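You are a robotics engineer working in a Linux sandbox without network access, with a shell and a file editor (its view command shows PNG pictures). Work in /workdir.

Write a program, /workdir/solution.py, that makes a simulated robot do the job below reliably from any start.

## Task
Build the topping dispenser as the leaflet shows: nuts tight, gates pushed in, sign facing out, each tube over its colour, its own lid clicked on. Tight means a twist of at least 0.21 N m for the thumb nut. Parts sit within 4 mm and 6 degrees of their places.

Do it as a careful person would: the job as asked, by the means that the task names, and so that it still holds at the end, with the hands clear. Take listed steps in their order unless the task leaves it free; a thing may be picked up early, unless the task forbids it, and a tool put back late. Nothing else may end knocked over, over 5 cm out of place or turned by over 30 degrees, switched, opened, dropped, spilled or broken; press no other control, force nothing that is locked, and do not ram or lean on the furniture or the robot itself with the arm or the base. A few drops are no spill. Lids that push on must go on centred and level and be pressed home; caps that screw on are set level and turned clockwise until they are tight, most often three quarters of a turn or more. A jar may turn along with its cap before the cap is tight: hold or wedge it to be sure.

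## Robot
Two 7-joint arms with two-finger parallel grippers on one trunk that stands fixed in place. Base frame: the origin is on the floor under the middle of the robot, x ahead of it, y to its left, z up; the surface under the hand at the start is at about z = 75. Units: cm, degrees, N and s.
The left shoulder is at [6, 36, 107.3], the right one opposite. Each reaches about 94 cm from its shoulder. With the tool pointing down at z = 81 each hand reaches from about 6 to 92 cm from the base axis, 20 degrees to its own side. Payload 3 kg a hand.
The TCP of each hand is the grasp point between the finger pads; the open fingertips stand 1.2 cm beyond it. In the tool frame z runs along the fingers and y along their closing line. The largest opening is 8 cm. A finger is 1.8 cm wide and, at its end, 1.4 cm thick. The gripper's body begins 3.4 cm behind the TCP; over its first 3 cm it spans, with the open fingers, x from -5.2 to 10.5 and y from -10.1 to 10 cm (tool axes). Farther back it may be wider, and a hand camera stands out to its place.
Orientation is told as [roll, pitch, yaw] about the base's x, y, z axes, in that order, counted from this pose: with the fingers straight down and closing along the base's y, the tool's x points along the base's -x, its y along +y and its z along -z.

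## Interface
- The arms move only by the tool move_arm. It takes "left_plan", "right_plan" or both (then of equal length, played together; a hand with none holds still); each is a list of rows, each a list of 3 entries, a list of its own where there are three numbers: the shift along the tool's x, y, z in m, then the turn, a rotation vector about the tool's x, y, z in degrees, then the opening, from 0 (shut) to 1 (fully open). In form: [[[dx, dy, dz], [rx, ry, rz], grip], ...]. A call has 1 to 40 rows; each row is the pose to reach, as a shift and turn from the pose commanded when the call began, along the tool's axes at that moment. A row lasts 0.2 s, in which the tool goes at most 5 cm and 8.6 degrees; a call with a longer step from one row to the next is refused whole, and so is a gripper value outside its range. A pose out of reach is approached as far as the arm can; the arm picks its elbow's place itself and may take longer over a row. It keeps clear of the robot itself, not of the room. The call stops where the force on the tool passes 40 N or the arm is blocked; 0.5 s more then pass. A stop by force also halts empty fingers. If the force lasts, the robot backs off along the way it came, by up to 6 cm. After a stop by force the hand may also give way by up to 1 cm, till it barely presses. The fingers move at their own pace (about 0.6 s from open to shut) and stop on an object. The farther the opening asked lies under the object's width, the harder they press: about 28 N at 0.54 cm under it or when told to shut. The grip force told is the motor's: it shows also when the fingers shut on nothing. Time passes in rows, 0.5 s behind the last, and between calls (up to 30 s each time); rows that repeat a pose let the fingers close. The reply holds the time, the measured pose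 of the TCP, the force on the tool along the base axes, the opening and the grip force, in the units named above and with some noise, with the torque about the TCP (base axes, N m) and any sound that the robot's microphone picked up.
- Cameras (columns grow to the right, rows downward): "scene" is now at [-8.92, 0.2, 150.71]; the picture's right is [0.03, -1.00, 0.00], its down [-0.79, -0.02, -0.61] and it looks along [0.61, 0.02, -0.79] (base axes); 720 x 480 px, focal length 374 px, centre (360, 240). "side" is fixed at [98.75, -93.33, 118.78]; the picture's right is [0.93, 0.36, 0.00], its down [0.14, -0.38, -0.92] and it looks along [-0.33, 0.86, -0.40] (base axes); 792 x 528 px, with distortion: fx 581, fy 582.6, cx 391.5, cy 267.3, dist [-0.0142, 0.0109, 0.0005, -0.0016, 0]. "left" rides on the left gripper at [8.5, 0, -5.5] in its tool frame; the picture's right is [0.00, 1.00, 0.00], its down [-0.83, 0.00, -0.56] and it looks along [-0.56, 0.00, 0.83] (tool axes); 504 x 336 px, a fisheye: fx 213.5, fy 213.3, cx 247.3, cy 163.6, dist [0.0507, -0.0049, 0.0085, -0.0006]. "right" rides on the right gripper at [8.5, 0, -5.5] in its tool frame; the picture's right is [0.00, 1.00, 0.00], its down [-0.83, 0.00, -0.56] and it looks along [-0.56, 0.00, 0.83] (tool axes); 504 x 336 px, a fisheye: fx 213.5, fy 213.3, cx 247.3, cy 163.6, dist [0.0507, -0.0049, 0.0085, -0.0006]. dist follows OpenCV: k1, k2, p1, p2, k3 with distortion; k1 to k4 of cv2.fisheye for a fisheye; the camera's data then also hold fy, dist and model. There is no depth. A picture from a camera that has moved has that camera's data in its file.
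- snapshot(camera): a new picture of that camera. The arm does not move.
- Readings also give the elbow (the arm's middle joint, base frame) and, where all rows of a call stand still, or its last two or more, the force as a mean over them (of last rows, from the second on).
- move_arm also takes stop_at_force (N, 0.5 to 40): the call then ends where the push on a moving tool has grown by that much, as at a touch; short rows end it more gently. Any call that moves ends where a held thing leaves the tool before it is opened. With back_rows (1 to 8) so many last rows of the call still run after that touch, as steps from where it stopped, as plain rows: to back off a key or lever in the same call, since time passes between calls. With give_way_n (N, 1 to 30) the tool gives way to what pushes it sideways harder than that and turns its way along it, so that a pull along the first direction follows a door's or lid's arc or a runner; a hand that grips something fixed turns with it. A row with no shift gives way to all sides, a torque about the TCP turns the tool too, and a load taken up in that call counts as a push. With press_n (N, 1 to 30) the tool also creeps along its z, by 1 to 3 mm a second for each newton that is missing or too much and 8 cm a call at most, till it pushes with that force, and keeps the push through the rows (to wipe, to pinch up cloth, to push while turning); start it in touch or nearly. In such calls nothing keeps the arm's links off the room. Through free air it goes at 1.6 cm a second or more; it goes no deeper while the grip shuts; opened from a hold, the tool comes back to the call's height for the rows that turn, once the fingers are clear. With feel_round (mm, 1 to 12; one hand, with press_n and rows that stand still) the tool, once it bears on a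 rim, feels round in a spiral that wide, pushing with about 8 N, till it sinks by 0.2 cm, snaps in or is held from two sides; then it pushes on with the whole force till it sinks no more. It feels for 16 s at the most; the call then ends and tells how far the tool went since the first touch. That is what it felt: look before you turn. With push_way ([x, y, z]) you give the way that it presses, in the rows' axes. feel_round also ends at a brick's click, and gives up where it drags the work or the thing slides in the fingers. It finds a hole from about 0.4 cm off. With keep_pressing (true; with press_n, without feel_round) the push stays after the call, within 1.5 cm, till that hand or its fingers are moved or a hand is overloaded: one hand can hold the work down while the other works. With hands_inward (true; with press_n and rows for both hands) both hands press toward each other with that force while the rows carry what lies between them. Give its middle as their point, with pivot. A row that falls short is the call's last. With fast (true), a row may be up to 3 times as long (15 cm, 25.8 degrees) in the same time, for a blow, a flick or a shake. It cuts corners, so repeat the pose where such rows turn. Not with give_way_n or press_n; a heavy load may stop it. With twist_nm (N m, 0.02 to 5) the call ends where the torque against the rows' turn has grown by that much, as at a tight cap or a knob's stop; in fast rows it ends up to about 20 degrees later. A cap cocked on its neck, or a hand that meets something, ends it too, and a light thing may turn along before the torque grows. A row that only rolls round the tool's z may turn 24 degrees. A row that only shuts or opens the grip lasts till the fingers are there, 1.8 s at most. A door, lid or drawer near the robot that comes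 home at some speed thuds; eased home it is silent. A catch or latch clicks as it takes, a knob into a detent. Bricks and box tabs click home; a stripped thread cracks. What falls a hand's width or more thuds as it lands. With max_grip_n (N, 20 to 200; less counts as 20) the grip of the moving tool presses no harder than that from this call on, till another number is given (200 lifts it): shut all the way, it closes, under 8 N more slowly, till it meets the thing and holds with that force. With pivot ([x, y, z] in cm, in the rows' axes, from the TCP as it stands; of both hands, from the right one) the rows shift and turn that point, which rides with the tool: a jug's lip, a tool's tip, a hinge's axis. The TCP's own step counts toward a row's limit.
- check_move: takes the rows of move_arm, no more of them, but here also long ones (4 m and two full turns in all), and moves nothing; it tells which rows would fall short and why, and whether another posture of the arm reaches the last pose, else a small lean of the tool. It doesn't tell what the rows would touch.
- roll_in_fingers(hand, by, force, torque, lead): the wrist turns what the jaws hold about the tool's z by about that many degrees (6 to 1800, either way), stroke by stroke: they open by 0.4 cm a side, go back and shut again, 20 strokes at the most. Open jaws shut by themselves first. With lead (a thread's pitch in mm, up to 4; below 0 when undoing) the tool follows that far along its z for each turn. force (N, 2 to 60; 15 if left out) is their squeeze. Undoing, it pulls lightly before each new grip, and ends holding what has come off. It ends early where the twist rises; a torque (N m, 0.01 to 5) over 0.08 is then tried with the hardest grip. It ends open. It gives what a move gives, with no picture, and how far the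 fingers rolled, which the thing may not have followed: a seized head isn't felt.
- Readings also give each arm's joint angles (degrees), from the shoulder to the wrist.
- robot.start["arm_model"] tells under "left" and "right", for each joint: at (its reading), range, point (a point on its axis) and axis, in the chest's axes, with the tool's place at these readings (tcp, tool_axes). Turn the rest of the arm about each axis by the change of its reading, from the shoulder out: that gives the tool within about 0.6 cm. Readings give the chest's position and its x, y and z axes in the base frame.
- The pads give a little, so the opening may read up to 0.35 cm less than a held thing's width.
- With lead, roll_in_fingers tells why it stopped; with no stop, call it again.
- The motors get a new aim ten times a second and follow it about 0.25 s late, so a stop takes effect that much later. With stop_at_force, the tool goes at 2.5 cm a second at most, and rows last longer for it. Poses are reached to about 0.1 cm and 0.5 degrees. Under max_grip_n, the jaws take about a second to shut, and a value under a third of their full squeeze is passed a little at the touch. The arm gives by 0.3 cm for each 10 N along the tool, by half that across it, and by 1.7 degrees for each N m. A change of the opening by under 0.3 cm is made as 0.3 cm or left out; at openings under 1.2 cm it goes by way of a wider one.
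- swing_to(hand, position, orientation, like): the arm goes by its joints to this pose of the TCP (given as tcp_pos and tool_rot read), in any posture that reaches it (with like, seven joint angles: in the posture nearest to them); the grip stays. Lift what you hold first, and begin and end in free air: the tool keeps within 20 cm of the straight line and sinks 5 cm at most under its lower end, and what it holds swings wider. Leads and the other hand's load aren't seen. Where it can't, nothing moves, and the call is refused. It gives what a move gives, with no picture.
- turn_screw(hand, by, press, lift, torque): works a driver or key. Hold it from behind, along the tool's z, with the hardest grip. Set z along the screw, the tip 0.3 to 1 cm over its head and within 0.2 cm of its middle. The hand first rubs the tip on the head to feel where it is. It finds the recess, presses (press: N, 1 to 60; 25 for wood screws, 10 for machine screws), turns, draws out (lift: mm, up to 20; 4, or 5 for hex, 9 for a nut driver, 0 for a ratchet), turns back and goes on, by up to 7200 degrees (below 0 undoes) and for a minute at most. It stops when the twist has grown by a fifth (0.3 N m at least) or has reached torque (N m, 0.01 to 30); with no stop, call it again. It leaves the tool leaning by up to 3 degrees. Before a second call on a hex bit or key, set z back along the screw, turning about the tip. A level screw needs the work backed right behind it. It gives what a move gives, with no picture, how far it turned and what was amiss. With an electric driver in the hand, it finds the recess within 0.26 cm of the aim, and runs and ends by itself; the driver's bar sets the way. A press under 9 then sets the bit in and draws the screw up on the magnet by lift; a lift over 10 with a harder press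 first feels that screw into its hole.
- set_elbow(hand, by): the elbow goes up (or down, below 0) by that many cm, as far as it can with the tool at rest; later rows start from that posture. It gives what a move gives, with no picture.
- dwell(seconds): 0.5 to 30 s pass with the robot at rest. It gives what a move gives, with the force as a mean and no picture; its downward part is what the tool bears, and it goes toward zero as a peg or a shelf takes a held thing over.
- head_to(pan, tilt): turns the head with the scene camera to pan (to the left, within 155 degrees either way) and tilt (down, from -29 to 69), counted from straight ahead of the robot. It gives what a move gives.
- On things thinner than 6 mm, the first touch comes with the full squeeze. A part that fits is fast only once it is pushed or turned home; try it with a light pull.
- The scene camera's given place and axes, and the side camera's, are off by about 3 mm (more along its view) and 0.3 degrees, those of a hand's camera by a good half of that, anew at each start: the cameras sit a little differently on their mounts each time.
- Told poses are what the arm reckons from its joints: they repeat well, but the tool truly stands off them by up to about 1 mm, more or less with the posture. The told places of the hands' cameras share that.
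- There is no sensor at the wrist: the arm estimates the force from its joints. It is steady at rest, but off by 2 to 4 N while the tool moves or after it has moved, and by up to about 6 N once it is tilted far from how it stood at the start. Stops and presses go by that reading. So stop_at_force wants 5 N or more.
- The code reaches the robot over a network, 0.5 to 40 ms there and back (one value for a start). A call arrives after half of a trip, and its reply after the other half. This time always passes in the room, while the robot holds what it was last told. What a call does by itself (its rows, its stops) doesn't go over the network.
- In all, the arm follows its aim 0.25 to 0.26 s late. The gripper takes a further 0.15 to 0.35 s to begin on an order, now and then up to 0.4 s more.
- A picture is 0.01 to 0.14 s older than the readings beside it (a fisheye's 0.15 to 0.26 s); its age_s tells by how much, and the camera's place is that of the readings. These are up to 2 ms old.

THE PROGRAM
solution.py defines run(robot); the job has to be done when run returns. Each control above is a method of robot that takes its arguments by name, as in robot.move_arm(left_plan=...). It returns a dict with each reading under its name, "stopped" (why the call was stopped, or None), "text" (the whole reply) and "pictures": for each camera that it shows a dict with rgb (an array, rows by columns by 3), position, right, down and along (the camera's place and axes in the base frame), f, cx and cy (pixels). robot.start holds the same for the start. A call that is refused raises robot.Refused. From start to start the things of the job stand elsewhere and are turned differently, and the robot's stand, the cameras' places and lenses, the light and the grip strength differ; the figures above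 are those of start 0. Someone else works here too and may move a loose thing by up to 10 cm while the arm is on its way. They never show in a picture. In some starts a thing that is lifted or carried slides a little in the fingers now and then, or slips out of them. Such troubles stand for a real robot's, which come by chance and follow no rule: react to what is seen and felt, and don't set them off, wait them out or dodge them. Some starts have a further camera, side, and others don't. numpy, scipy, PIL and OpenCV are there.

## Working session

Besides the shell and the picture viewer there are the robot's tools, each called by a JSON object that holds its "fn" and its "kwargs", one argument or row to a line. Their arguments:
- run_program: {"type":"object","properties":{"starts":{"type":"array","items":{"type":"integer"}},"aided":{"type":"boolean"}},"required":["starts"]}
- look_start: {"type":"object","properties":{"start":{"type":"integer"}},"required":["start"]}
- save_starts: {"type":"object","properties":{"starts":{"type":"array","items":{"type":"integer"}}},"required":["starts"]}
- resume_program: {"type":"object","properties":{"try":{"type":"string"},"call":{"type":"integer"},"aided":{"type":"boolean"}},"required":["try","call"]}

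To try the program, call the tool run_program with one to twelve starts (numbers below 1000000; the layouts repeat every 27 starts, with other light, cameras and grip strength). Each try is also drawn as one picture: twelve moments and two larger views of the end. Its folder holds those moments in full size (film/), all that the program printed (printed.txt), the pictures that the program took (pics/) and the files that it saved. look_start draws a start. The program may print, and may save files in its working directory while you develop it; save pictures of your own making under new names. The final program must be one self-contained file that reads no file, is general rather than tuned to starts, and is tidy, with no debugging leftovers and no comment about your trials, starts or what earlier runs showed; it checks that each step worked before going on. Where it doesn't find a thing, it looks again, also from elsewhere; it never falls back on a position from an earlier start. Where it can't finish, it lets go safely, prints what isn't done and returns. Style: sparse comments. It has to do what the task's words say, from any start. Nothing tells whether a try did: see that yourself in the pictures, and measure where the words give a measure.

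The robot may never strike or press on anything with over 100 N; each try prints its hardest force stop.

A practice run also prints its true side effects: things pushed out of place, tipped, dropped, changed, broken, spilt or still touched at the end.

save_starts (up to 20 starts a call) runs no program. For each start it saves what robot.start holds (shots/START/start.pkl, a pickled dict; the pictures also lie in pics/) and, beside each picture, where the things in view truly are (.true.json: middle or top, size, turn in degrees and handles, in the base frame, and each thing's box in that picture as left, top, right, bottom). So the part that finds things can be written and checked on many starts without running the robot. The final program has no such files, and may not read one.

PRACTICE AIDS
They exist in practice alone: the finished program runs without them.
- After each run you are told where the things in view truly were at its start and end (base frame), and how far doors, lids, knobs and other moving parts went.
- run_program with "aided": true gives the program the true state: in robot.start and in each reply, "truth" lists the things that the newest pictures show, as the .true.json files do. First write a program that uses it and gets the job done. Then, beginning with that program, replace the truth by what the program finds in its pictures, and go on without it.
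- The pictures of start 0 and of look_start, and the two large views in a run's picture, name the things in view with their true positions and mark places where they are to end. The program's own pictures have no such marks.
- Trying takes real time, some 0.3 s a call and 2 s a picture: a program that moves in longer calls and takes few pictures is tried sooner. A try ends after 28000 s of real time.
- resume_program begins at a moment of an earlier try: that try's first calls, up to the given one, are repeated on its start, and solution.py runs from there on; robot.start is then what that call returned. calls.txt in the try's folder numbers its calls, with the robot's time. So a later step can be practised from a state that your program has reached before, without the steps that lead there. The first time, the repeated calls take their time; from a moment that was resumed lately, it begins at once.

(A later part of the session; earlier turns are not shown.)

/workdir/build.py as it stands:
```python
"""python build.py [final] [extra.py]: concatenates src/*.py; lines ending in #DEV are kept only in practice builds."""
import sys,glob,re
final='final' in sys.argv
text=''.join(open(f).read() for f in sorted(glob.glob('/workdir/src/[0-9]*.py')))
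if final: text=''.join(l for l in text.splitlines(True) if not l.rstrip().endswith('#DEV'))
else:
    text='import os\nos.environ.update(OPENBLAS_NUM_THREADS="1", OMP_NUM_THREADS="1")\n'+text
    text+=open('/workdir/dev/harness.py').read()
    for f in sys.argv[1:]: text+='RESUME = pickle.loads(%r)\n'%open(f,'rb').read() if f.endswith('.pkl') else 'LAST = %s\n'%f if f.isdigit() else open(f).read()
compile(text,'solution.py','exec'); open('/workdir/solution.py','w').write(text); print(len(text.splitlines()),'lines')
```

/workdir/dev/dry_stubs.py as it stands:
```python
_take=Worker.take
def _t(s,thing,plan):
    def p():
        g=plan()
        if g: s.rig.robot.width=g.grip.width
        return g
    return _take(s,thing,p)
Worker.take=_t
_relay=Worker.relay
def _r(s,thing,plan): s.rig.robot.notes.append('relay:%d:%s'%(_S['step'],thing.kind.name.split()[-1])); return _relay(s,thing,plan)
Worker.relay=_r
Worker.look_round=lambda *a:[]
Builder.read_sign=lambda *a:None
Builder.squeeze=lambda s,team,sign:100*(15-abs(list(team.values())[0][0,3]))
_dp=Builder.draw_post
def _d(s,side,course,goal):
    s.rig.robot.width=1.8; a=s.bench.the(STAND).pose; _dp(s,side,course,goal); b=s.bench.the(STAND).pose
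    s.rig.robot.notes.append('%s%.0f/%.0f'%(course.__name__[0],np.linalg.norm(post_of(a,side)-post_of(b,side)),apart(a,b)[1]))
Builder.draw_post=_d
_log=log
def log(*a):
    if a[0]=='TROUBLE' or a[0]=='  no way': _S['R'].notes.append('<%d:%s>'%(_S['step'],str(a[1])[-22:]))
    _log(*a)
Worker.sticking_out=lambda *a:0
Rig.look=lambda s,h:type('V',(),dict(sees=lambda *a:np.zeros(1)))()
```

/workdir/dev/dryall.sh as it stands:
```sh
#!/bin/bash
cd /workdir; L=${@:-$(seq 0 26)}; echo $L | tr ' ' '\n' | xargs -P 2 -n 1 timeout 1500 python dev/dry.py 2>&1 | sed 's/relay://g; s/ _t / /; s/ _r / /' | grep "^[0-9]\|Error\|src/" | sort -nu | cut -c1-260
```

```bash
cd /workdir && cat src/50_arm.py
```

```text
# ---------------------------------------------------------------- arms

FINGERS_DOWN = np.diag([-1.0, 1.0, -1.0, 1.0])
UPPER_ARM, FOREARM, FOREARM_KINK = 32.66, 39.28, np.radians(12.1)
WRIST_OFFSET, FLANGE_TO_TCP = 8.8, 21.0
FOREARM_BALLS = np.array([(0, 0, 5.7), (0, 4, 5.7), (0, 8, 6), (5, 9, 4.8), (10, 8, 4.6), (15, 6.5, 5), (19, 3.5, 6.2),
                          (23, 0, 6.5), (29, 0, 6.5)])  # back from the wrist, toward the side link, radius
ARM_BALLS = 18
JOINT_MARGINS = (8, 8, 8, 2, 8, 8, 6)
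RISES = np.array([0, 3, 6, 10, 15, 21, 28])
FULLY_OPEN, FINGERTIP = 8.0, 1.2
GENTLE, FIRM = 20, 200
PICTURE_AGE = 0.4


def pointing_down(position, yaw=0.0, pitch=0.0, roll=0.0):
    return shift(*position) @ turn(z=yaw) @ turn(y=pitch) @ turn(x=roll) @ FINGERS_DOWN


def lean_of(tool):
    return 180 - tilt_of(tool)


def balls(points, radius):
    return np.column_stack([points, np.full(len(points), radius)])


@lru_cache(maxsize=None)
def hand_balls(gap):
    """The hand and the last link as balls (x, y, z, radius) in the tool frame."""
    body = [Box(span(2.2), span(10), (-5, -3.5)), Box(span(2.9), span(10), (-10.5, -5.5)),
            Box((-5.1, -3), span(1.5), (-7.7, -4.1)), Box((7.5, 10.4), span(1.4), (-8, -4.7)),
            Box((3, 8), span(1), (-10, -7.5))]
    parts = [balls(solid.skin(1.0), 0.3) for solid in body]
    for side in SIDES:
        for thickness, z in ((1.4, (-0.9, 1.2)), (1.9, (-1.9, -1.3)), (2.5, (-3.4, -2.2))):
            parts.append(balls(Box(span(0.9), (side * gap / 2, side * (gap / 2 + thickness)), z).skin(0.5), 0))
    parts += [balls([(0, 0, z) for z in (-13, -17, -21, -25)], 5), balls([(-5, 5 * side, -12.6) for side in SIDES], 2.5)]
    return np.vstack(parts)


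def coarse(own):
    """Fewer and larger balls for an arm."""
    return np.vstack([own[:-ARM_BALLS:7] + (0, 0, 0, 0.5), own[-ARM_BALLS:]])


def clearance(first, second):
    return (cdist(first[:, :3], second[:, :3]) - first[:, 3:] - second[:, 3]).min()


def over_table(own):
    return (own[:, 2] - own[:, 3]).min() - TABLE_Z


class Hand:
    """One arm: its readings, what it holds and where it can go."""

    def __init__(self, rig, name):
        self.rig, self.name = rig, name
        self.side = 1 if name == "left" else -1
        self.shoulder = np.array(rig.reply["chest position"]) + (6, 36 * self.side, 0)
        self.opening = FULLY_OPEN
        picture, told = rig.reply["pictures"][name], np.eye(4)
        told[:3] = np.column_stack([picture[key] for key in ("right", "down", "along", "position")])
        self.mount = inverse(self.pose) @ told
        self.grey = self.load = self.hold = self.grip = None
        self.failures, self.alone = [], {self: np.eye(4)}
        self.model = {key: np.array(value, float) for key, value in rig.robot.start["arm_model"][name].items()}

    def reading(self, key):
        return np.array(self.rig.reply[f"{self.name}_{key}"], float)

    @property
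    def pose(self):
        roll, pitch, yaw = self.reading("tool_rot")
        return pointing_down(self.reading("tcp_pos"), yaw, pitch, roll)

    @property
    def gap(self):
        return float(self.reading("finger_gap"))

    @property
    def rest(self):
        outward = self.side * self.rig.bench.table.pose[1, 3] + TABLE_HALF[1] - 16
        return pointing_down((46, self.side * np.clip(outward, 37, 50), 112))

    def posture(self, pose):
        """The joint angles with the elbow up, the slack to their limits, and the elbow, wrist and forearm axis."""
        along = pose[:3, 2]
        flange = pose[:3, 3] - FLANGE_TO_TCP * along
        crank = unit((flange - self.shoulder) * (1, 1, 0))
        for _ in range(3):
            offset = flange - WRIST_OFFSET * crank - self.shoulder
            reach, out = np.linalg.norm(offset), unit(offset * (1, 1, 0))
            corner = np.arccos(np.clip((FOREARM ** 2 + reach ** 2 - UPPER_ARM ** 2) / (2 * FOREARM * reach), -1, 1))
            dip = corner - np.arcsin(offset[2] / reach)
            bend = np.arctan2(-along[2], along @ out) - dip - FOREARM_KINK
            slope = dip + FOREARM_KINK + min(bend - 0.2, 0)
            forearm = np.cos(slope) * out - np.sin(slope) * UP
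            crank = unit(forearm - along * (forearm @ along))
        wrist = self.shoulder + offset
        elbow = wrist + FOREARM * (np.sin(dip) * UP - np.cos(dip) * out)
        left = np.array([-out[1], out[0], 0])
        lift = np.degrees(np.arctan2((elbow - self.shoulder) @ out, elbow[2] - self.shoulder[2])) - 14.6
        twist = np.degrees(np.arctan2(along @ left, -along @ (np.sin(slope) * out + np.cos(slope) * UP)))
        roll = np.degrees(np.arctan2(-crank @ pose[:3, 1], -crank @ pose[:3, 0]))
        joints = [-self.side * np.degrees(np.arctan2(out[1], out[0])), lift, 0, 90 + np.degrees(slope) - lift,
                  -self.side * twist, np.degrees(np.arccos(forearm @ along)), wrapped(self.side * roll + 45) - 45]
        slack = min(71.7 - reach, reach - 23.5, (np.degrees(bend) - 10) / 3, (80 - abs(twist)) / 5,
                    (140 - joints[5]) / 3, (154 - abs(joints[6] + 45)) / 4)
        return joints, slack, (elbow, wrist, forearm)

    def slack(self, pose):
        return self.posture(pose)[1]

    def chain(self, joints):
        """The tool's pose, and a point and the axis of each joint."""
        frame, points, axes = shift(*self.rig.reply["chest position"]), [], []
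        for point, axis, angle in zip(self.model["point"], self.model["axis"], joints - self.model["at"]):
            points.append(apply(frame, point))
            axes.append(frame[:3, :3] @ axis)
            frame = frame @ shift(*point) @ turn(*axis * angle) @ shift(*-point)
        tool = shift(*self.model["tcp"])
        tool[:3, :3] = self.model["tool_axes"].T
        return frame @ tool, np.array(points), np.array(axes)

    def follow(self, path):
        """The arm's places along a path as the robot's least joint motion leads it, or None near a limit.

        At a joint's limit the robot would throw its elbow aside.
        """
        joints, arms = self.reading("joint angles"), []
        if max(apart(self.pose, path[0])) > 10:
            joints = np.array(self.posture(path[0])[0])
        low, high = self.model["range"].T
        margins = np.minimum(JOINT_MARGINS, np.minimum(joints - low, high - joints) - 1.5).clip(-0.5)
        for pose in path:
            for _ in range(2 if arms else 6):
                tool, points, axes = self.chain(joints)
                jacobian = np.vstack([np.radians(np.cross(axes, tool[:3, 3] - points)).T, axes.T])
                joints = joints + jacobian.T @ np.linalg.solve(jacobian @ jacobian.T + 1e-4 * np.eye(6),
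                                                               difference(tool, pose))
            if (np.minimum(joints - low, high - joints) < margins).any():
                return None
            arms.append((points[3], points[4], axes[4] * np.sign(axes[4] @ (points[4] - points[3]))))
        return arms

    def balls(self, pose, gap, arm=None):
        elbow, wrist, forearm = arm or self.posture(pose)[2]
        aside = self.side * unit(np.cross(pose[:3, 2], forearm))
        link = np.column_stack([wrist + FOREARM_BALLS[:, :2] @ [-forearm, aside], FOREARM_BALLS[:, 2]])
        hand = hand_balls(round(gap, 1)).copy()
        hand[:, :3] = apply(pose, hand[:, :3])
        return np.vstack([hand, link, balls(elbow + np.outer((-5, 0, 5), unit(np.cross(wrist - elbow, forearm))), 7.3)])


class Rig:
    """The robot: its plain moves, its pictures and its ways round the things on the bench."""

    def __init__(self, robot):
        self.robot, self.reply = robot, dict(robot.start)
        self.hands = [Hand(self, "left"), Hand(self, "right")]
        self.bench, self.lost, self.heard = None, [], ""

    def other(self, hand):
        return self.hands[hand is self.hands[0]]

    def call(self, control, **arguments):
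        try:
            reply = getattr(self.robot, control)(**arguments)
        except self.robot.Refused as refusal:
            raise Trouble(f"{control} was refused: {refusal}") from None
        self.reply.update(reply)
        self.heard += "".join(line for line in reply["text"].splitlines() if line.startswith("heard"))
        for hand in self.hands:
            if hand.load:
                self.bench.relocate(hand.load, hand.pose @ hand.hold)
        return reply

    def plans(self, paths):
        length, plans = max(map(len, paths.values())), {}
        for hand, path in paths.items():
            back = inverse(hand.pose)
            steps = [back @ path[min(k, len(path) - 1)] for k in range(length)]
            plans[f"{hand.name}_plan"] = [[(step[:3, 3] / 100).tolist(), rotvec(step).tolist(),
                                           float(np.clip(hand.opening / FULLY_OPEN, 0, 1))] for step in steps]
        return plans

    def safe(self, hand, path, room):
        """Whether a path keeps the joints off their limits and the arm off the tall things."""
        arms = hand.follow(path)
        if not arms or not self.bench:
            return bool(arms)
        rooms = [self.rooms(hand.balls(pose, 0, arm)[-ARM_BALLS:], self.bench.tall).min() for pose, arm in zip(path, arms)]
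        return min(rooms) > min(room, rooms[0] - 0.2)

    def play(self, paths, **options):
        """Runs the hands along their paths. Tells whether a touch that was asked for has ended the move."""
        for hand, path in paths.items():
            if not self.safe(hand, [hand.pose] + path, 0.2):
                self.raise_elbow(hand, 0)
                if not self.safe(hand, [hand.pose] + path, -0.4):
                    hand.failures.append(path[-1])
                    raise Trouble("a move wouldn't be safe for the arm")
        for first in range(0, max(map(len, paths.values())), 40):
            part = {hand: path[first:first + 40] or [hand.pose] for hand, path in paths.items()}
            reply = self.call("move_arm", **self.plans(part), **options)
            stopped = reply["stopped"]
            for hand in paths:
                if hand.load and (hand.gap < 0.35 * hand.grip.width or "left the tool" in (stopped or "")):
                    self.bench.drop(hand.load)
                    self.lost.append(hand.load)
                    hand.load = None
                    raise Trouble(f"the {self.lost[-1].kind.name} has slipped")
            if "out of reach" in reply["text"]:
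                raise Trouble("a pose was out of reach")
            if stopped and not options:
                raise Trouble(f"a move was stopped: {stopped}")
            if stopped:
                return True
        return False

    def move(self, hand, goal, step=2.5, **options):
        return self.play({hand: between(hand.pose, goal, step, 7)}, **options)

    def settle_at(self, hand, goal, points=((0, 0, 0),), way=UP):
        """Moves to a pose, and again till some points in the tool frame are on their lines along the way."""
        for tolerance in (0.05, 0.05, 0.06, 0.07, 0.08, 0.1):
            self.move(hand, goal)
            error = np.linalg.norm(np.cross(apply(hand.pose, points) - apply(goal, points), way), axis=1).max()
            if error < tolerance:
                break
        if tolerance > 0.07: log("   settle", tolerance, error)  #DEV

    def set_jaws(self, hand, opening, squeeze=FIRM):
        hand.opening = min(opening, FULLY_OPEN)
        self.play({hand: [hand.pose] * 3}, max_grip_n=squeeze)

    def carry(self, team, path, **options):
        return self.play({hand: [pose @ offset for pose in path] for hand, offset in team.items()}, **options)

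    def look(self, hand):
        time.sleep(PICTURE_AGE)
        picture = self.call("snapshot", camera=hand.name)["pictures"][hand.name]
        view = View(picture, hand.pose, hand.mount, hand.gap, hand.grey)
        view.carried = [(hand.load.kind.shape, hand.load.pose)] if hand.load else []
        return view

    def rooms(self, own, things):
        """The distances of some balls, up to 3 cm, from each thing. Those of the fingers count threefold."""
        rooms = np.full(len(things), 3.0)
        for k, thing in enumerate(things):
            offsets = own[:, :3] - thing.centre
            near = own[np.einsum("ij,ij->i", offsets, offsets) < (thing.kind.shape.radius + own[:, 3] + 3) ** 2]
            if len(near):
                rooms[k] = ((thing.distance(near[:, :3]) - near[:, 3]) * np.where(near[:, 3], 1, 3)).min(initial=3)
        return rooms

    def arms_apart(self, poses):
        return clearance(*[coarse(hand.balls(poses.get(hand, hand.pose), hand.opening)) for hand in self.hands])

    def route(self, team, start, goal, load=None, hold=np.eye(4)):
        """A frame's way up, across and down that keeps clear of everything, or None.

        The team tells where each tool is in that frame, and the hold where the load is.
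        """
        carried = [load, *self.bench.riders(load)] if load else []
        things = [self.bench.wall, *self.bench.others(*carried)]
        cargo = np.vstack([np.zeros((0, 3))] + [apply(hold @ inverse(load.pose), thing.surface(300)) for thing in carried])

        def room(pose, arms, level=False):
            tools = {hand: pose @ offset for hand, offset in team.items()}
            own = [hand.balls(tools[hand], max(hand.gap, hand.opening), arm) + (0, 0, 0, 0.01 * level)
                   for hand, arm in zip(team, arms)]
            return min(*self.rooms(np.vstack(own + [balls(apply(pose, cargo), 0.01)]), things), self.arms_apart(tools))

        def passes(before, state, need, level):
            space, midway = room(*state, level), nudged(before, difference(before, state[0]) / 2)
            return space > need and (space == 3 or room(midway, state[1], level) > need)

        def slack(pose):
            return min(hand.slack(pose @ offset) for hand, offset in team.items())

        def rise(pose, height):
            way = between(pose, raised(pose, max(height - pose[2, 3], 0)), 2.6 * pace, 7)
            return list(itertools.takewhile(lambda each: slack(each) > least_slack + 0.1, [pose] + way))

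        lowest = TABLE_Z + (2 + max(pose[2, 3] - apply(pose, cargo)[:, 2].min() for pose in (start, goal)) if load else 14.5)
        least_slack, pace = min(0, slack(start) - 0.2, slack(goal) - 0.2), 1 / len(team)
        home = np.mean([hand.shoulder[:2] for hand in team], axis=0) * 0.6 + (56, 0)
        for detour, height, long_way in itertools.product((0, 0.4, 1), lowest + RISES, (0, 1)):
            up, down = rise(start, height), rise(goal, height)[::-1]
            across = between(up[-1], down[0], (2.8 if detour else 3.8) * pace, 7.5 * pace, long_way)
            if detour:
                bulge = ((*home, height) - across[len(across) // 2][:3, 3]) * (detour, detour, 1)
                across += [across[-1]] * int(np.linalg.norm(bulge) * 2 - len(across))
                across = [shift(*bulge * np.sin(np.pi * k / len(across))) @ pose for k, pose in enumerate(across, 1)]
            up, down = up[1:], down[1:]
            path = [start] + up + across + down
            if all(slack(pose) > least_slack for pose in path):
                arms = [hand.follow([pose @ offset for pose in path]) for hand, offset in team.items()]
                if all(arms):
                    states = list(zip(path, zip(*arms)))
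                    aloft = min(room(*states[k], True) for k in (len(up), -len(down) - 1))
                    needs = ([(min(0.2, room(*states[0]) - 0.3), False)] * len(up)
                             + [(np.clip(aloft - 0.3, 0.2, 1.2), True)] * len(across)
                             + [(np.clip(room(*states[-1]) - 0.3, 0, 0.2), False)] * len(down))
                    if all(passes(before, state, *need) for before, state, need in zip(path, states[1:], needs)):
                        return path[1:]
        return None

    def stops(self, hand, start, goal, load=None, hold=np.eye(4)):
        """The poses at which a hand halts on its way to a goal, to bring its elbow up again, or None."""
        for stops in ([goal], [raised(goal, 11), goal], [raised(start, 11), raised(goal, 11), goal], [hand.rest, goal]):
            if all(hand.slack(stop) > 0 for stop in stops[:-1]) and all(
                    self.route(hand.alone, *leg, load, hold) for leg in zip([start] + stops, stops)):
                return stops
        return None

    def raise_elbow(self, hand, tolerance=0.7):
        upright = hand.posture(hand.pose)[2]
        if (upright[0][2] - hand.chain(hand.reading("joint angles"))[1][3, 2] > tolerance
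                and self.rooms(hand.balls(hand.pose, 0)[-ARM_BALLS:], [self.bench.wall, *self.bench.things]).min() > 0.5):
            self.call("set_elbow", hand=hand.name, by=15)
            log("   elbow", hand.chain(hand.reading("joint angles"))[1][3] - upright[0], hand.reading("joint angles"))  #DEV

    def travel(self, hand, goal, opening=None):
        self.raise_elbow(hand)
        for stop in self.stops(hand, hand.pose, goal, hand.load, hand.hold) or [goal]:
            path = self.route(hand.alone, hand.pose, stop, hand.load, hand.hold)
            if path is None:
                raise Trouble(f"the {hand.name} hand has no free way")
            self.play({hand: path + [stop]})
            self.raise_elbow(hand)
        if opening not in (None, hand.opening):
            self.set_jaws(hand, opening)

    def park(self, hand):
        if max(apart(hand.pose, hand.rest)) > 3:
            self.travel(hand, hand.rest)
        if np.abs(hand.reading("joint angles") - hand.posture(hand.rest)[0]).max() > 15:
            self.straighten(hand, hand.rest[:3, 3])

    def straighten(self, hand, position):
        """Points the tool straight down in free air, with the elbow up."""
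        self.call("swing_to", hand=hand.name, position=position.tolist(), orientation=[0, 0, 0],
                  like=[float(angle) for angle in hand.posture(pointing_down(position))[0]])

    def make_ready(self, hand):
        """Gets the other arm out of the way, and straightens this one if its elbow has wandered."""
        self.park(self.other(hand))
        if abs(hand.reading("joint angles")[2]) > 25:
            self.park(hand)
```

```bash
cd /workdir && cat src/60_plan.py
```

```text
# ---------------------------------------------------------------- planning

PITCHES = [0] + [side * angle for angle in (10, 15, 20, 30, 38, 45, 52, 60, 75, 90, 105, 120, 130, 150) for side in SIDES]
FURNITURE = (LEAFLET, EASEL_FOOT, RACK, HOLDER, SIGN)
IN_CLIPS = shift(0, CLIP_Y, BASE_TOP)
SIGN_SPAN, SIGN_LEAN, SIGN_SPLAY = 14.15, 26.5, 6
BRACES = ((PITCH, ROW_Y, 13.9, 0), (14.3, -4.6, BASE_TOP, 0.3), (POST_X, ROW_Y, 12.4, 1.5))  # x, y, z and a cost
BRACE_GAP = 1.5
POST_GRIP_Z, POST_WIDTH, POST_LIFT = 8.9, 1.8, 0.4


@dataclass
class Seat:
    """Where a part belongs on its parent, how deep it goes in along which of its axes, and how much of that is stiff."""
    parent: Thing
    offset: np.ndarray
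    depth: float
    stiff: float = 0.0
    axis: tuple = (0, 0, -1)
    gripping: bool = False
    hands: list = None

    def pose(self, short=0.0):
        return self.parent.pose @ self.offset @ shift(*-short * np.array(self.axis))

    def hover(self, hand, height=6):
        return raised(self.pose(self.depth + 1.5) @ inverse(hand.hold), height)

    @property
    def way(self):
        return self.pose()[:3, :3] @ self.axis


@dataclass
class Grasp:
    """A way to bring a part to a goal: take is the tool in the part's frame, hold the part in the tool's."""
    cost: float
    hand: Hand
    grip: Grip
    take: np.ndarray
    hold: np.ndarray
    goal: np.ndarray


@lru_cache(maxsize=8192)
def tool_on_part(grip, yaw, pitch):
    return turn(*grip.slant) @ pointing_down(grip.centre, yaw, pitch)


class Site:
    """A pose in which a part is taken or put, with the best tool pose there for each way of holding it."""

    def __init__(self, rig, thing, pose, most_lean=60, ignored=(), foreseen=(), makeshift=False):
        self.rig, self.part, self.most_lean = rig, Thing(thing.kind, pose), most_lean
        self.things = [rig.bench.wall, *rig.bench.others(thing, *rig.bench.riders(thing), *ignored), *foreseen]
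        self.hands, self.run_up, self.exact = rig.hands, [np.zeros(3)], False
        self.grips = makeshift_grips(self.part) if makeshift else thing.kind.grips
        self.turns = pose @ np.array(thing.kind.symmetries[:1 if makeshift else None])
        self.stance = lru_cache(maxsize=None)(self.stance)

    def strain(self, hand, tool):
        if lean_of(tool) > self.most_lean + 3 or hand not in self.hands:
            return np.inf
        joints, slack = hand.posture(tool)[:2]
        if slack < 0.4 or (slack := min(slack, hand.slack(raised(tool, 12)))) < 0.4:
            return np.inf
        failures = [angle for distance, angle in (apart(pose, tool) for pose in hand.failures) if distance < 3]
        if len(failures) > 2:
            return np.inf
        return ((lean_of(tool) / 20) ** 2 + 1.5 / (slack + 0.5) + abs(joints[6]) / 400
                + max(-hand.side * tool[1, 3], 0) / 20 + sum(1 + 5 * ramp(angle, 90, 0) for angle in failures))

    def crowding(self, hand, tool, gap):
        own = hand.balls(tool, gap)
        if over_table(own) < 0.1 or self.rig.rooms(own, [self.part])[0] < 0.1:
            return np.inf
        if self.rig.rooms(np.vstack([own[::9], own[-ARM_BALLS:]]), self.things).min() < 0.35:
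            return np.inf
        own = np.vstack([own + (*offset, 0) for offset in self.run_up])
        rooms = self.rig.rooms(own, self.things)
        other = self.rig.other(hand)
        if rooms.min() < 0.35 or self.rig.arms_apart({hand: raised(tool, 20), other: other.rest}) < 2:
            return np.inf
        above = np.vstack([coarse(own) + (0, 0, height, 0) for height in range(0, 26, 3)])
        approach = self.rig.rooms(above, self.rig.bench.every(LEAFLET)).min()
        return np.inf if approach < 0.2 else (np.maximum(2 - rooms, 0) ** 2).sum() + (3 - approach) ** 2 / 2

    def stance(self, hand, grip, yaw, pitch):
        best = np.inf, None
        if not grip.pitches[0] <= pitch <= grip.pitches[1] or (grip.rough and self.exact):
            return best
        tools = self.turns @ tool_on_part(grip, yaw, pitch)
        tools = tools[tools[:, 2, 2] < -np.cos(np.radians(self.most_lean + 3))]
        for strain, k in sorted((self.strain(hand, tool), k) for k, tool in enumerate(tools)):
            if strain >= best[0]:
                break
            cost = strain + self.crowding(hand, tools[k], grip.width + grip.play)
            if cost < best[0]:
                best = cost, tools[k]
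        return best

    def open_to(self, hand):
        return any(self.stance(hand, grip, yaw, pitch)[1] is not None
                   for pitch in PITCHES for grip in self.grips for yaw in grip.yaws)

    def open(self):
        return any(map(self.open_to, self.hands))


def post_of(stand, side):
    return apply(stand, (side * POST_X, ROW_Y, POST_GRIP_Z))


def swivelled(pose, pivot, angle):
    return shift(*pivot) @ turn(z=angle) @ shift(*-pivot) @ pose


def heel_of(stand, side):
    """The point about which the stand turns while its other end is lifted."""
    return apply(stand, (side * 16.8, 0, POST_GRIP_Z))


def towed(stand, side, goal):
    """The stand's poses as a post is drawn straight till that end is where it is in the goal."""
    way, poses = np.zeros(3), [stand]
    for _ in range(3):
        way += heel_of(goal, side) - heel_of(poses[-1], side)
        poses, count = [stand], int(np.linalg.norm(way)) + 1
        for _ in range(count):
            post = post_of(poses[-1], side)
            lever = post - heel_of(poses[-1], -side)
            spin = np.cross(lever, way / count)[2] / (lever @ lever)
            poses.append(shift(*way / count) @ swivelled(poses[-1], post, np.degrees(spin)))
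    return poses


def swung(stand, side, goal):
    """The stand's poses as a post is led round the far end till the stand is turned like the goal."""
    angle = wrapped(yaw_of(goal) - yaw_of(stand))
    return [swivelled(stand, heel_of(stand, -side), part) for part in np.linspace(0, angle, int(abs(angle) / 2) + 2)]


class Planner:
    """Chooses grasps, stopovers and the stand's place. It moves nothing."""

    def __init__(self, rig):
        self.rig, self.bench = rig, rig.bench
        self.dispenser = Thing(BUILT, self.bench.the(STAND).pose)

    def site(self, thing, pose=None, most_lean=60, **company):
        return Site(self.rig, thing, thing.pose if pose is None else pose, most_lean, **company)

    def shut_in(self, thing, stand):
        """Whether no hand will get at a thing when its turn comes, with the stand in this pose."""
        if thing.kind in (TRAY, BRIDGE, CUP) or np.linalg.norm(thing.centre - stand[:3, 3]) > 36:
            return False
        grown = [Thing(kind, stand) for kind in (STAND, HALF_BUILT if thing.kind in (NUT, VALVE, GATE) else BUILT)]
        return not self.site(thing, None, 20 if thing.kind is HOLDER else 50, foreseen=grown,
                             ignored=[*self.bench.loose, self.bench.the(STAND)]).open()

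    def target(self, thing, seat):
        site = self.site(thing, seat.pose(), 20)
        site.exact = True
        if seat.gripping:
            seat.hands = site.hands = seat.hands or self.pushers(thing, seat)
            site.run_up = np.outer(spread(-seat.depth - 1, 0, 2.1), seat.way)
        return site

    def pushers(self, thing, seat):
        """The hands that can push a part into its seat while the other one holds the stand."""
        grip, hands = thing.kind.grips[0], []
        for hand in self.rig.hands:
            tool = max((seat.pose() @ pointing_down(grip.centre, yaw) for yaw in grip.yaws), key=hand.slack)
            if any(True for _ in self.braces(self.rig.other(hand), seat, inverse(tool) @ seat.pose(), 1.3)):
                hands.append(hand)
        return hands or self.rig.hands

    def grasp(self, source, target):
        best = None
        for pitch, grip, hand in itertools.product(PITCHES, source.grips, self.rig.hands):
            least_lean = 0 if any(grip.slant) else abs(abs(pitch) - tilt_of(target.part.pose))
            for yaw in grip.yaws:
                bound = (best.cost if best else 1000) - grip.cost
                if least_lean <= target.most_lean + 3 and (least_lean / 20) ** 2 < bound:
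                    first, take = source.stance(hand, grip, yaw, pitch)
                    second, put = target.stance(hand, grip, yaw, pitch) if first < bound else (np.inf, None)
                    if first + second < bound:
                        best = Grasp(first + second + grip.cost, hand, grip, inverse(source.part.pose) @ take,
                                     inverse(put) @ target.part.pose, target.part.pose)
        return best

    def resting_places(self, thing, rest, near, reserved=(), teams=(), yaw_step=30):
        """Free poses on the table that a hand of each team reaches."""
        kind = thing.kind
        things = [self.bench.wall, *self.bench.others(thing), *reserved]
        for point in self.bench.free_spots(thing, near, reserved, 3 if tilt_of(rest) < 1 else 6):
            if all(any(hand.slack(pointing_down(point + 4 * UP)) > 0.5 for hand in team) for team in teams):
                for yaw in range(0, max(kind.period, 1) if tilt_of(rest) < 1 else 360, yaw_step):
                    pose = shift(*point) @ turn(z=yaw) @ rest
                    skin = apply(pose, thinned(kind.shape.skin, 150))
                    if on_table(self.bench.table, skin, 4) and self.rig.rooms(balls(skin, 0.01), things).min() > 1.5:
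                        yield pose

    def righting(self, thing, pose):
        """A move that leaves a tipped part less tipped where it lies."""
        site = self.site(thing, pose)
        return next(filter(None, (self.grasp(site, self.site(thing, goal)) for goal in thing.kind.less_tipped(pose))), None)

    def stopover(self, thing, target=None, reserved=(), makeshift=False):
        """A move to a place on the table from which the target is in reach, or where the part can be righted."""
        source, kind = self.site(thing, makeshift=makeshift), thing.kind
        teams = [[hand for hand in site.hands if site.open_to(hand)] for site in (source, target) if site]
        near = [thing.centre, target.part.centre if target else (55, thing.centre[1], TABLE_Z)]
        if tilt_of(thing.pose) > 20:
            near += [(55, thing.centre[1] / 2, TABLE_Z)]
        foreseen = [] if target else [self.dispenser]
        tilt = tilt_of(thing.pose)
        rests = [turn(*tilt_axis(pose) * tilt_of(pose)) for pose in kind.less_tipped(thing.pose)]
        rests += [way for way in kind.tipped if abs(tilt_of(way) - tilt) <= 20]
        for rest in [kind.resting(rest) for rest in rests if tilt - tilt_of(rest) < (75 if makeshift else 105)]:
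            options = []
            for count, pose in zip(range(500), self.resting_places(thing, rest, near, reserved, teams)):
                site = self.site(thing, pose, foreseen=foreseen)
                first = second = self.grasp(source, site)
                if first and tilt_of(kind.settled(pose)) > 40:
                    second = self.righting(thing, kind.settled(pose))
                elif first and target and tilt_of(thing.pose) < 20:
                    second = self.grasp(site, target)
                if second:
                    options.append((first.cost + second.cost + 0.1 * len(options), first))
                if len(options) >= max(6 - count // 15, 1):
                    break
            if options:
                return min(options, key=lambda option: option[0])[1]
        return None if makeshift else self.stopover(thing, target, reserved, True)

    def parking(self, hand):
        """A free place on the table for a hand's load as it is held."""
        thing = hand.load
        rests = [np.eye(4), *map(thing.kind.resting, thing.kind.tipped)]
        for rest in sorted(rests, key=lambda rest: lean_of(rest @ inverse(hand.hold))):
            for pose in itertools.islice(self.resting_places(thing, rest, [thing.centre], teams=[[hand]]), 400):
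                for symmetry in thing.kind.symmetries:
                    site, tool = self.site(thing, pose @ symmetry), pose @ symmetry @ inverse(hand.hold)
                    if site.strain(hand, tool) < np.inf and site.crowding(hand, raised(tool, 0.3), hand.gap + 1) < 5:
                        return pose @ symmetry
        raise Trouble(f"there is no place to put the {thing.kind.name} down")

    def crowders(self, thing):
        """The fewest loose neighbours that have to go before a thing can be taken."""
        near = sorted((other for other in self.bench.loose if other is not thing),
                      key=lambda other: np.linalg.norm(other.centre - thing.centre) - other.kind.shape.radius)
        groups = [group for count in range(4) for group in itertools.combinations(near[:5], count)]
        return next((group for makeshift in (False, True) if self.site(thing, ignored=near, makeshift=makeshift).open()
                     for group in groups if self.site(thing, ignored=group, makeshift=makeshift).open()), ())

    def braces(self, hand, seat, hold, least_room):
        """Poses in which a hand's fingertips bear on the dispenser, clear of the other hand as it fills a seat."""
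        rig, stand = self.rig, self.bench.the(STAND).pose
        start, end = [seat.pose(short) @ inverse(hold) for short in (seat.depth + 1.5, -0.5)]
        push = [raised(start, 6), start, *between(start, end, 3.6, 5), raised(end, 4)]
        pusher = np.vstack([coarse(rig.other(hand).balls(tool, 5)) for tool in push])
        middle, options = apply(inverse(stand), end[:3, 3])[0], []
        for (x, y, z, cost), side, yaw, pitch in itertools.product(BRACES, SIDES, range(0, 360, 30), range(-60, 61, 15)):
            tool = stand @ pointing_down((side * x, y, z), yaw, pitch) @ shift(0.9 * np.sign(pitch), 0, -FINGERTIP)
            if min(hand.slack(tool), hand.slack(raised(tool, 8))) > 1 and abs(side * x - middle) > 3:
                own = np.vstack([coarse(hand.balls(raised(tool, height), BRACE_GAP)) for height in (0, 3)])
                if (room := min(clearance(own, pusher), 4)) > least_room:
                    lever = 3 * (abs(side * x - middle) > 16)
                    options.append((cost + lever + 6 / room + (pitch / 45) ** 2 + 1 / hand.slack(tool), tool))
        for _, tool in sorted(options, key=lambda option: option[0]):
            own = hand.balls(raised(tool, 0.4), BRACE_GAP)
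            if min(over_table(own), *rig.rooms(own, [self.bench.wall, *self.bench.things])) > 0.9:
                yield tool

    def sign_team(self, stand, wider=0.0):
        """The tools in the sign's frame as the backs of two open fingers press on its ends, clear of the bridge."""
        ends = {hand: hand.side * np.sign(stand[1, 0]) for hand in self.rig.hands}
        return {hand: pointing_down((end * (SIGN_SPAN + wider), -1.25, 2.75), 90 - end * SIGN_SPLAY, -SIGN_LEAN)
                for hand, end in ends.items()}

    def stand_slack(self, stand):
        """The least reach that the arms have to spare in the steps, with the stand in this pose."""
        slack = min(hand.slack(raised(stand @ IN_CLIPS @ offset, height))
                    for hand, offset in self.sign_team(stand).items() for height in (0, 8))
        for x, z in itertools.product((-POST_X, 0, POST_X), (4, 30)):
            if slack > 0:
                tool = pointing_down(apply(stand, (x, 0, z)))
                slack = min(slack, max(hand.slack(tool) for hand in self.rig.hands) - 2)
        return slack

    def roomy(self, stand, room):
        tools = {hand: stand @ IN_CLIPS @ offset for hand, offset in self.sign_team(stand).items()}
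        own = np.vstack([hand.balls(tool, FULLY_OPEN) for hand, tool in tools.items()])
        things = [self.bench.wall, *self.bench.every(LEAFLET, RACK)]
        turning = np.vstack([circle(*post_of(stand, side) + 7 * UP, 10.8, 2)[:, :3] for side in SIDES])
        return (self.rig.rooms(np.vstack([own, balls(turning, 0.1)]), things).min() > room
                and self.rig.arms_apart(tools) > 1 + room)

    def post_grip(self, poses, side):
        """A hand and its path that lead a post through the stand's poses, closing along the way."""
        posts = np.array([post_of(pose, side) for pose in poses])
        headings = [np.degrees(np.arctan2(y, x)) for x, y, _ in np.gradient(posts, axis=0)]
        things = [self.bench.wall, *self.bench.every(*FURNITURE, TUBE)]
        for pitch, hand, yaw in itertools.product((0, -15, 15, -30, 30), self.rig.hands, (-90, 90)):
            path = [pointing_down(post, heading + yaw, pitch) for post, heading in zip(posts, headings)]
            checked = path[::3] + [path[-1], raised(path[0], 8), raised(path[-1], 8)]
            if (all(hand.slack(tool) > 0.8 for tool in checked)
                    and all(self.rig.rooms(hand.balls(tool, 4), things).min() > 0.8 for tool in checked)):
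                return hand, path
        return None, None

    def in_the_way(self, poses, margin=1.5):
        things = self.bench.others(self.bench.the(STAND))
        skins = [thing.surface(int(12 * thing.kind.shape.radius)) for thing in things]
        points, base = np.vstack(skins), STAND.shape.solids[0]
        room = np.min([base.distance(apply(inverse(pose), points) * (1, 1, 0)) for pose in poses[::-3]], axis=0)
        owners = np.repeat(np.arange(len(things)), list(map(len, skins)))
        before = base.distance(apply(inverse(poses[0]), points) * (1, 1, 0))
        return [things[k] for k in np.unique(owners[room < np.minimum(margin, before - 0.2)])]

    def stand_move(self):
        """The post to draw first, the goal, the poses on the way and the parts to clear, for the easiest move."""
        stand = self.bench.the(STAND).pose

        def length(goal):
            return sum(np.linalg.norm(post_of(goal, side) - post_of(stand, side)) for side in SIDES)

        goals = [shift(x, y, stand[2, 3]) @ turn(z=side * 90 + yaw) for x in np.arange(45, 77, 1.5)
                 for y in range(-24, 25, 2) for side in SIDES for yaw in range(-30, 31, 10)]
        least, best = np.inf, None
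        for goal in sorted(goals, key=length):
            if length(goal) >= least:
                break
            if self.stand_slack(goal) < 2 or not self.roomy(goal, 1.5):
                continue
            for side in SIDES:
                first = towed(stand, side, goal)
                second = swung(first[-1], -side, goal)
                blocking = self.in_the_way(first + second)
                cost = length(goal) + sum(np.inf if thing.kind in FURNITURE else 5 + 2 * thing.kind.shape.radius
                                          for thing in blocking)
                if (cost < least and self.post_grip(first, side)[0] and self.post_grip(second, -side)[0]
                        and not self.shut_in(self.bench.the(HOLDER), goal)):
                    least, best = cost, (side, goal, first + second, blocking)
        if best is None:
            raise Trouble("there is no place for the stand")
        return best

    def sign_in_reach(self, sign, pose, margin=1.2):
        """Whether both hands can take the sign in this pose and bring it over the clips."""
        stand = self.bench.the(STAND).pose
        team, things = self.sign_team(stand), [self.bench.wall, *self.bench.others(*self.bench.every(SIGN, HOLDER))]
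        tools = {hand: pose @ offset for hand, offset in self.sign_team(stand, 1).items()}
        return (all(hand.slack(raised(tool, height)) > margin for hand, tool in tools.items() for height in (0, 6))
                and all(self.rig.rooms(hand.balls(tool, FULLY_OPEN), things).min() > margin for hand, tool in tools.items())
                and self.rig.arms_apart(tools) > 1.5 + margin
                and self.rig.route(team, raised(pose, 2), raised(stand @ IN_CLIPS, 3), sign) is not None)

    def holder_move(self, holder, sign):
        """A move of the holder that brings the sign within reach of both hands."""
        source = self.site(holder, most_lean=20)
        for pose in self.resting_places(holder, np.eye(4), [holder.centre], yaw_step=15):
            if self.sign_in_reach(sign, pose @ IN_HOLDER) and (grasp := self.grasp(source, self.site(holder, pose))):
                return grasp
        return None
```

```bash
cd /workdir && python build.py && (dev/dryall.sh > /tmp/dryall.txt 2>&1 &) ; cat dev/dry.py dev/sl.sh
```

```text
2615 lines
"""dry.py STATE|layout...: runs the planning and motion logic on a kinematic stand-in, with perfect sight."""
exec(open('/workdir/dev/lib.py').read())
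VERB='-v' in sys.argv; _S['quiet']=not VERB
class Dry(FakeRobot):
    def answer(s,**k): return dict(stopped=None,text='',**k)
    def put(s,h,pose,q):
        s.rig.reply.update({h.name+'_tcp_pos':pose[:3,3].copy(),h.name+'_tool_rot':Rotation.from_matrix((pose@FINGERS_DOWN)[:3,:3]).as_euler('xyz',True),h.name+'_joint angles':q})
    def move_arm(s,**a):
        s.calls+=1
        for h in s.rig.hands:
            rows=a.get(h.name+'_plan')
            if not rows: continue
            p0=last=h.pose; q=h.reading('joint angles')
            for d,r,g in rows:
                pose=p0@shift(*np.array(d)*100)@turn(*r); dd,da=apart(last,pose); last=pose; s.rows+=1
                assert dd<5 and da<8.6,('long row',dd,da)
                for _ in range(2):
                    tool,pts,ax=h.chain(q); J=np.vstack([np.radians(np.cross(ax,tool[:3,3]-pts)).T,ax.T]); q=q+J.T@np.linalg.solve(J@J.T+1e-4*np.eye(6),difference(tool,pose))
                s.put(h,pose,q); T=[s.rig.bench.wall]+s.rig.bench.others(h.load,*[t for t in s.rig.bench.every(SIGN) if s.rig.other(h).load is t])
                if dd>.01 or da>.1:
                    own=h.balls(pose,h.gap,(pts[3],pts[4],ax[4]*np.sign(ax[4]@(pts[4]-pts[3])))); rm=s.rig.rooms(own,T)
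                    if rm.min()<-.05 and not (g==0 and T[rm.argmin()].kind in (STAND,*LIDS) and not h.load) and T[rm.argmin()].kind is not SIGN: log('HIT',T[rm.argmin()].kind.name,rm.min(),own[(T[rm.argmin()].distance(own[:,:3])-own[:,3]).argmin(),3],h.gap,[(f.name,f.lineno) for f in traceback.extract_stack()[4:-3]]); s.hits[(_S['step'],T[rm.argmin()].kind.name)]=round(min(rm.min(),s.hits.get((_S['step'],T[rm.argmin()].kind.name),0)),1)
            s.rig.reply[h.name+'_finger_gap']=g*8 if g else s.width
        return s.answer()
    def set_elbow(s,hand,by):
        h=s.rig.hands[hand=='right']; s.put(h,h.pose,np.array(h.posture(h.pose)[0])); return s.answer()
    def swing_to(s,hand,**a): return s.set_elbow(hand,0)
    def roll_in_fingers(s,hand,**a): s.rig.reply[hand+'_finger_gap']=3.75; return {'stopped':'torque asked for','text':'','fingers rolled':2200}
    def dwell(s,**a): return s.answer()
Rig.call=_call; Rig.look=lambda s,h:None
Worker.refit=lambda *a,**k:True; Worker.check_hold=lambda *a,**k:None; examine=lambda kind,pose,*a,**k:Thing(kind,pose)
exec(open('/workdir/dev/dry_stubs.py').read())
def dry(name):
    R=_S['R']=Dry(); R.calls=R.rows=0; R.hits={}; t0=time.time(); _S['step']=-1
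    if '/' in name: B=builder(name); first=int(name[-2:])
    else:
        B=Builder(FakeRobot()); b=B.bench=B.rig.bench=bench(name); B.planner=Planner(B.rig); first=1
        if not b.every(SIGN): b.things.append(Thing(SIGN,b.the(HOLDER).pose@IN_HOLDER))
        sg=[t for t in truth(name) if 'sign' in t['name']][0]
        if abs(wrapped(yaw_of(b.the(HOLDER).pose)-sg['yaw']))>90: b.the(HOLDER).pose=b.the(HOLDER).pose@turn(z=180)
        b.the(SIGN).pose=b.the(HOLDER).pose@IN_HOLDER; b.the(SIGN).parent=b.the(HOLDER)
        for t in b.things:
            if t.kind in SMALL+LARGE and tilt_of(t.pose)<5: t.pose[2,3]=75+(.65 if t.pose[2,3]>75.35 else 0)
    R.rig=B.rig; B.rig.robot=R
    if '/' not in name:
        for h in B.rig.hands: R.put(h,h.rest,np.array(h.posture(h.rest)[0]))
    out='ok'; notes=R.notes=[]
    for k,(nm,step) in enumerate(B.steps()):
        if k<first or k>LAST: continue
        _S['step']=k; log('STEP',k,nm); tag=name.split('/')[-1].split('_')[0]
        if tag!='state' and not os.environ.get('NOSAVE'): pickle.dump(_state(B),open('/workdir/runs/dry/%s_%02d.pkl'%(tag,k),'wb'))
        try: B.persist(step)
        except Trouble as e:
            out='FAIL %d %s: %s [%s]'%(k,nm,e,' '.join(f.name for f in traceback.extract_tb(e.__traceback__)[2:]))
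            if VERB: traceback.print_exc()
            break
    print(name,out,'calls',R.calls,'rows',R.rows,'%.0fs'%(time.time()-t0),' '.join(notes),' '.join('!%d:%s%.1f'%(a,b,v) for (a,b),v in R.hits.items()),flush=True); return B
LAST=int(os.environ.get('LAST',99))
if __name__=='__main__':
    for n in sys.argv[1:]:
        if n[0]!='-': B=dry(n)
#!/bin/bash
# short log: drops routine lines
W=${W:-330} /workdir/dev/lg.sh /workdir/runs/$1 "$2" | grep '^\[' | awk '/ take /{t=1} /gripped/{t=0; if(!ENVIRON["G"])next} /refit/{if(t&&$NF>0.4)next} /max_grip_n|set_elbow|swing_to/{if(!/TOUCH|stopped|ound|eard/)next} /saf/{if(!/TOUCH|stopped|ound|eard/)next} {print}' | sed -E "s/\{'hand[^}]*\} //; s/, width=[0-9.]+//"
```

```bash
cd /workdir && sleep 570; cat /tmp/dryall.txt; ls -t runs/dry | head -5
```

```text
12_05.pkl
11_12.pkl
11_11.pkl
12_04.pkl
11_10.pkl
```

```bash
cd /workdir && sleep 570; cat /tmp/dryall.txt; ls -t runs/dry | head -5
```

```text
22_21.pkl
22_20.pkl
22_19.pkl
23_01.pkl
22_18.pkl
```

```bash
cd /workdir && for i in $(seq 56); do pgrep -f dry.py >/dev/null || break; sleep 10; done; cat /tmp/dryall.txt
```

```text
0 ok calls 575 rows 3887 155s 1:bridge 1:lid t10/17 s28/54 <5:False> <5:True> <5:False> <5:no way to take the cup> 5:cup 8:nut 12:gate 21:holder 22:holder !7:bridge-1.6 !8:bridge-1.6 !10:bridge-0.6 !14:valve body-0.6
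1 ok calls 575 rows 3952 94s 1:bridge t17/6 s18/34 5:cup 11:body 12:gate 13:gate 21:holder 22:holder !7:bridge-1.6 !8:bridge-1.6
2 ok calls 550 rows 3839 77s 1:bridge t5/8 s6/11 11:body 12:gate 21:holder 22:holder !7:bridge-1.6 !8:bridge-1.6 !11:bridge-0.7
3 ok calls 534 rows 3794 80s t5/0 s17/32 12:gate 13:gate 21:holder 22:holder !7:bridge-1.6 !8:bridge-1.6 !13:valve body-0.6 !14:valve body-0.4
4 ok calls 689 rows 4674 132s 1:tray 1:gate 1:nut 1:gate 1:gate 1:cup t13/24 s62/177 8:nut 11:body 13:gate 14:gate 17:tube 18:lid 20:lid 21:holder 22:holder !7:bridge-1.6 !8:bridge-1.6 !9:bridge-0.4
5 FAIL 1 stand: there is no way to take the bridge [place_stand clear_away relay take] calls 0 rows 0 84s 1:bridge <1:way to take the bridge> 1:bridge <1:way to take the bridge> 1:bridge <1:way to take the bridge> 1:bridge <1:way to take the bridge> 1:bridge <
6 ok calls 526 rows 3664 76s t7/13 s0/0 12:gate 13:gate 21:holder 22:holder !7:bridge-1.6 !8:bridge-1.6 !13:valve body-0.6
7 FAIL 20 green lid: there is no way to take the green lid [fit install relay take] calls 557 rows 3664 102s 1:tray 1:nut 1:cup 1:nut 1:gate t7/11 s61/163 11:body 14:gate 20:lid <20: to take the green lid> 20:lid <20: to take the green lid> 20:lid <20: to take
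8 ok calls 525 rows 3486 69s t2/3 s1/2 8:tube 12:gate 21:holder 22:holder !7:bridge-1.6 !8:bridge-1.6 !12:valve body-0.6 !13:valve body-0.4 !14:valve body-0.1
9 ok calls 605 rows 4243 128s 1:tray 1:nut 1:cup t5/8 s61/168 8:nut 11:body 14:gate 17:tube 21:holder 22:holder !7:bridge-1.6 !8:bridge-1.6 !14:valve body-0.6
10 ok calls 530 rows 3638 82s 12:gate 13:gate 14:tube 21:holder 22:holder !7:bridge-1.6 !8:bridge-1.6 !12:valve body-0.6
11 ok calls 545 rows 3623 76s 1:bridge t3/5 s4/7 12:gate 14:gate 21:holder 22:holder !7:bridge-1.6 !8:bridge-1.6 !10:bridge-0.4 !12:valve body-0.6 !13:valve body-0.6 !14:valve body-0.6
12 ok calls 564 rows 3945 89s 1:bridge t4/8 s1/2 11:body 12:gate 13:gate 21:holder 22:holder !7:bridge-1.6 !8:bridge-1.6 !10:bridge-0.6 !12:valve body-0.6 !13:valve body-0.6
13 ok calls 603 rows 3965 98s 1:bridge 1:lid 1:lid 1:nut 1:tube t3/5 s38/77 1:nut 1:gate 21:holder 22:holder !7:bridge-1.6 !8:bridge-1.6 !9:bridge-0.4 !12:valve body-0.1 !13:valve body-0.6 !14:valve body-0.1
14 ok calls 584 rows 3861 100s 1:lid 1:nut t8/1 s33/64 8:tube 8:body 12:gate 14:gate <20:False> 21:holder 22:holder !7:bridge-1.6 !8:bridge-1.6 !12:valve body-0.6 !14:valve body-0.6
15 FAIL 21 sign: there is no way to take the sign holder [fit_sign relay take] calls 597 rows 3762 186s 1:bridge <1:True> 1:lid 1:cup 1:nut t13/8 s23/45 12:gate 13:gate <13:False> <13:False> <13:False> <13:to take the slide gate> 13:gate 14:gate 21:holder <21:
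16 ok calls 542 rows 3535 116s <5:True> <5:False> <5:True> <5:no way to take the cup> 5:cup 11:body 12:gate 14:gate 21:holder 22:holder !7:bridge-1.6 !8:bridge-1.6 !12:valve body-0.6
17 FAIL 1 stand: there is no place for the stand [place_stand stand_move] calls 0 rows 0 112s <1:no place for the stand> <1:no place for the stand> <1:no place for the stand> <1:no place for the stand> <1:no place for the stand> <1:no place for the stand> 
18 ok calls 530 rows 3629 89s 1:tray t7/11 s22/41 12:gate <20:False> 21:holder 22:holder !7:bridge-1.6 !8:bridge-1.6 !12:valve body-0.6 !14:valve body-0.4
19 ok calls 529 rows 3548 76s t6/12 s2/3 12:gate 13:gate 21:holder 22:holder !7:bridge-1.6 !8:bridge-1.6 !13:valve body-0.6
20 ok calls 502 rows 3428 74s 12:gate 21:holder 22:holder !7:bridge-1.6 !8:bridge-1.6 !12:valve body-0.6
21 ok calls 583 rows 3893 91s 1:gate t3/6 s3/6 5:cup 11:body 11:body 12:gate 14:gate 21:holder 22:holder !7:bridge-1.6 !8:bridge-1.6 !9:bridge-0.4
22 ok calls 572 rows 3910 95s 1:bridge 1:gate 1:gate 1:tube t25/44 s33/64 13:gate 21:holder 22:holder !7:bridge-1.6 !8:bridge-1.6 !12:bridge-0.1 !14:valve body-0.6
23 ok calls 604 rows 4237 119s 1:tray 1:nut 1:nut 1:cup t6/9 s61/160 5:cup 13:gate 14:gate 21:holder 22:holder !7:bridge-1.6 !8:bridge-1.6
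24 ok calls 534 rows 3683 82s 1:tray t3/6 s25/47 12:gate 21:holder 22:holder !7:bridge-1.6 !8:bridge-1.6 !10:bridge-0.4 !11:bridge-0.4 !12:valve body-0.6 !14:valve body-0.6
25 FAIL 1 stand: there is no place for the stand [place_stand stand_move] calls 0 rows 0 76s <1:no place for the stand> <1:no place for the stand> <1:no place for the stand> <1:no place for the stand> <1:no place for the stand> <1:no place for the stand> 
26 ok calls 501 rows 3371 76s 12:gate 21:holder 22:holder !7:bridge-1.6 !8:bridge-1.6 !12:valve body-0.4
```

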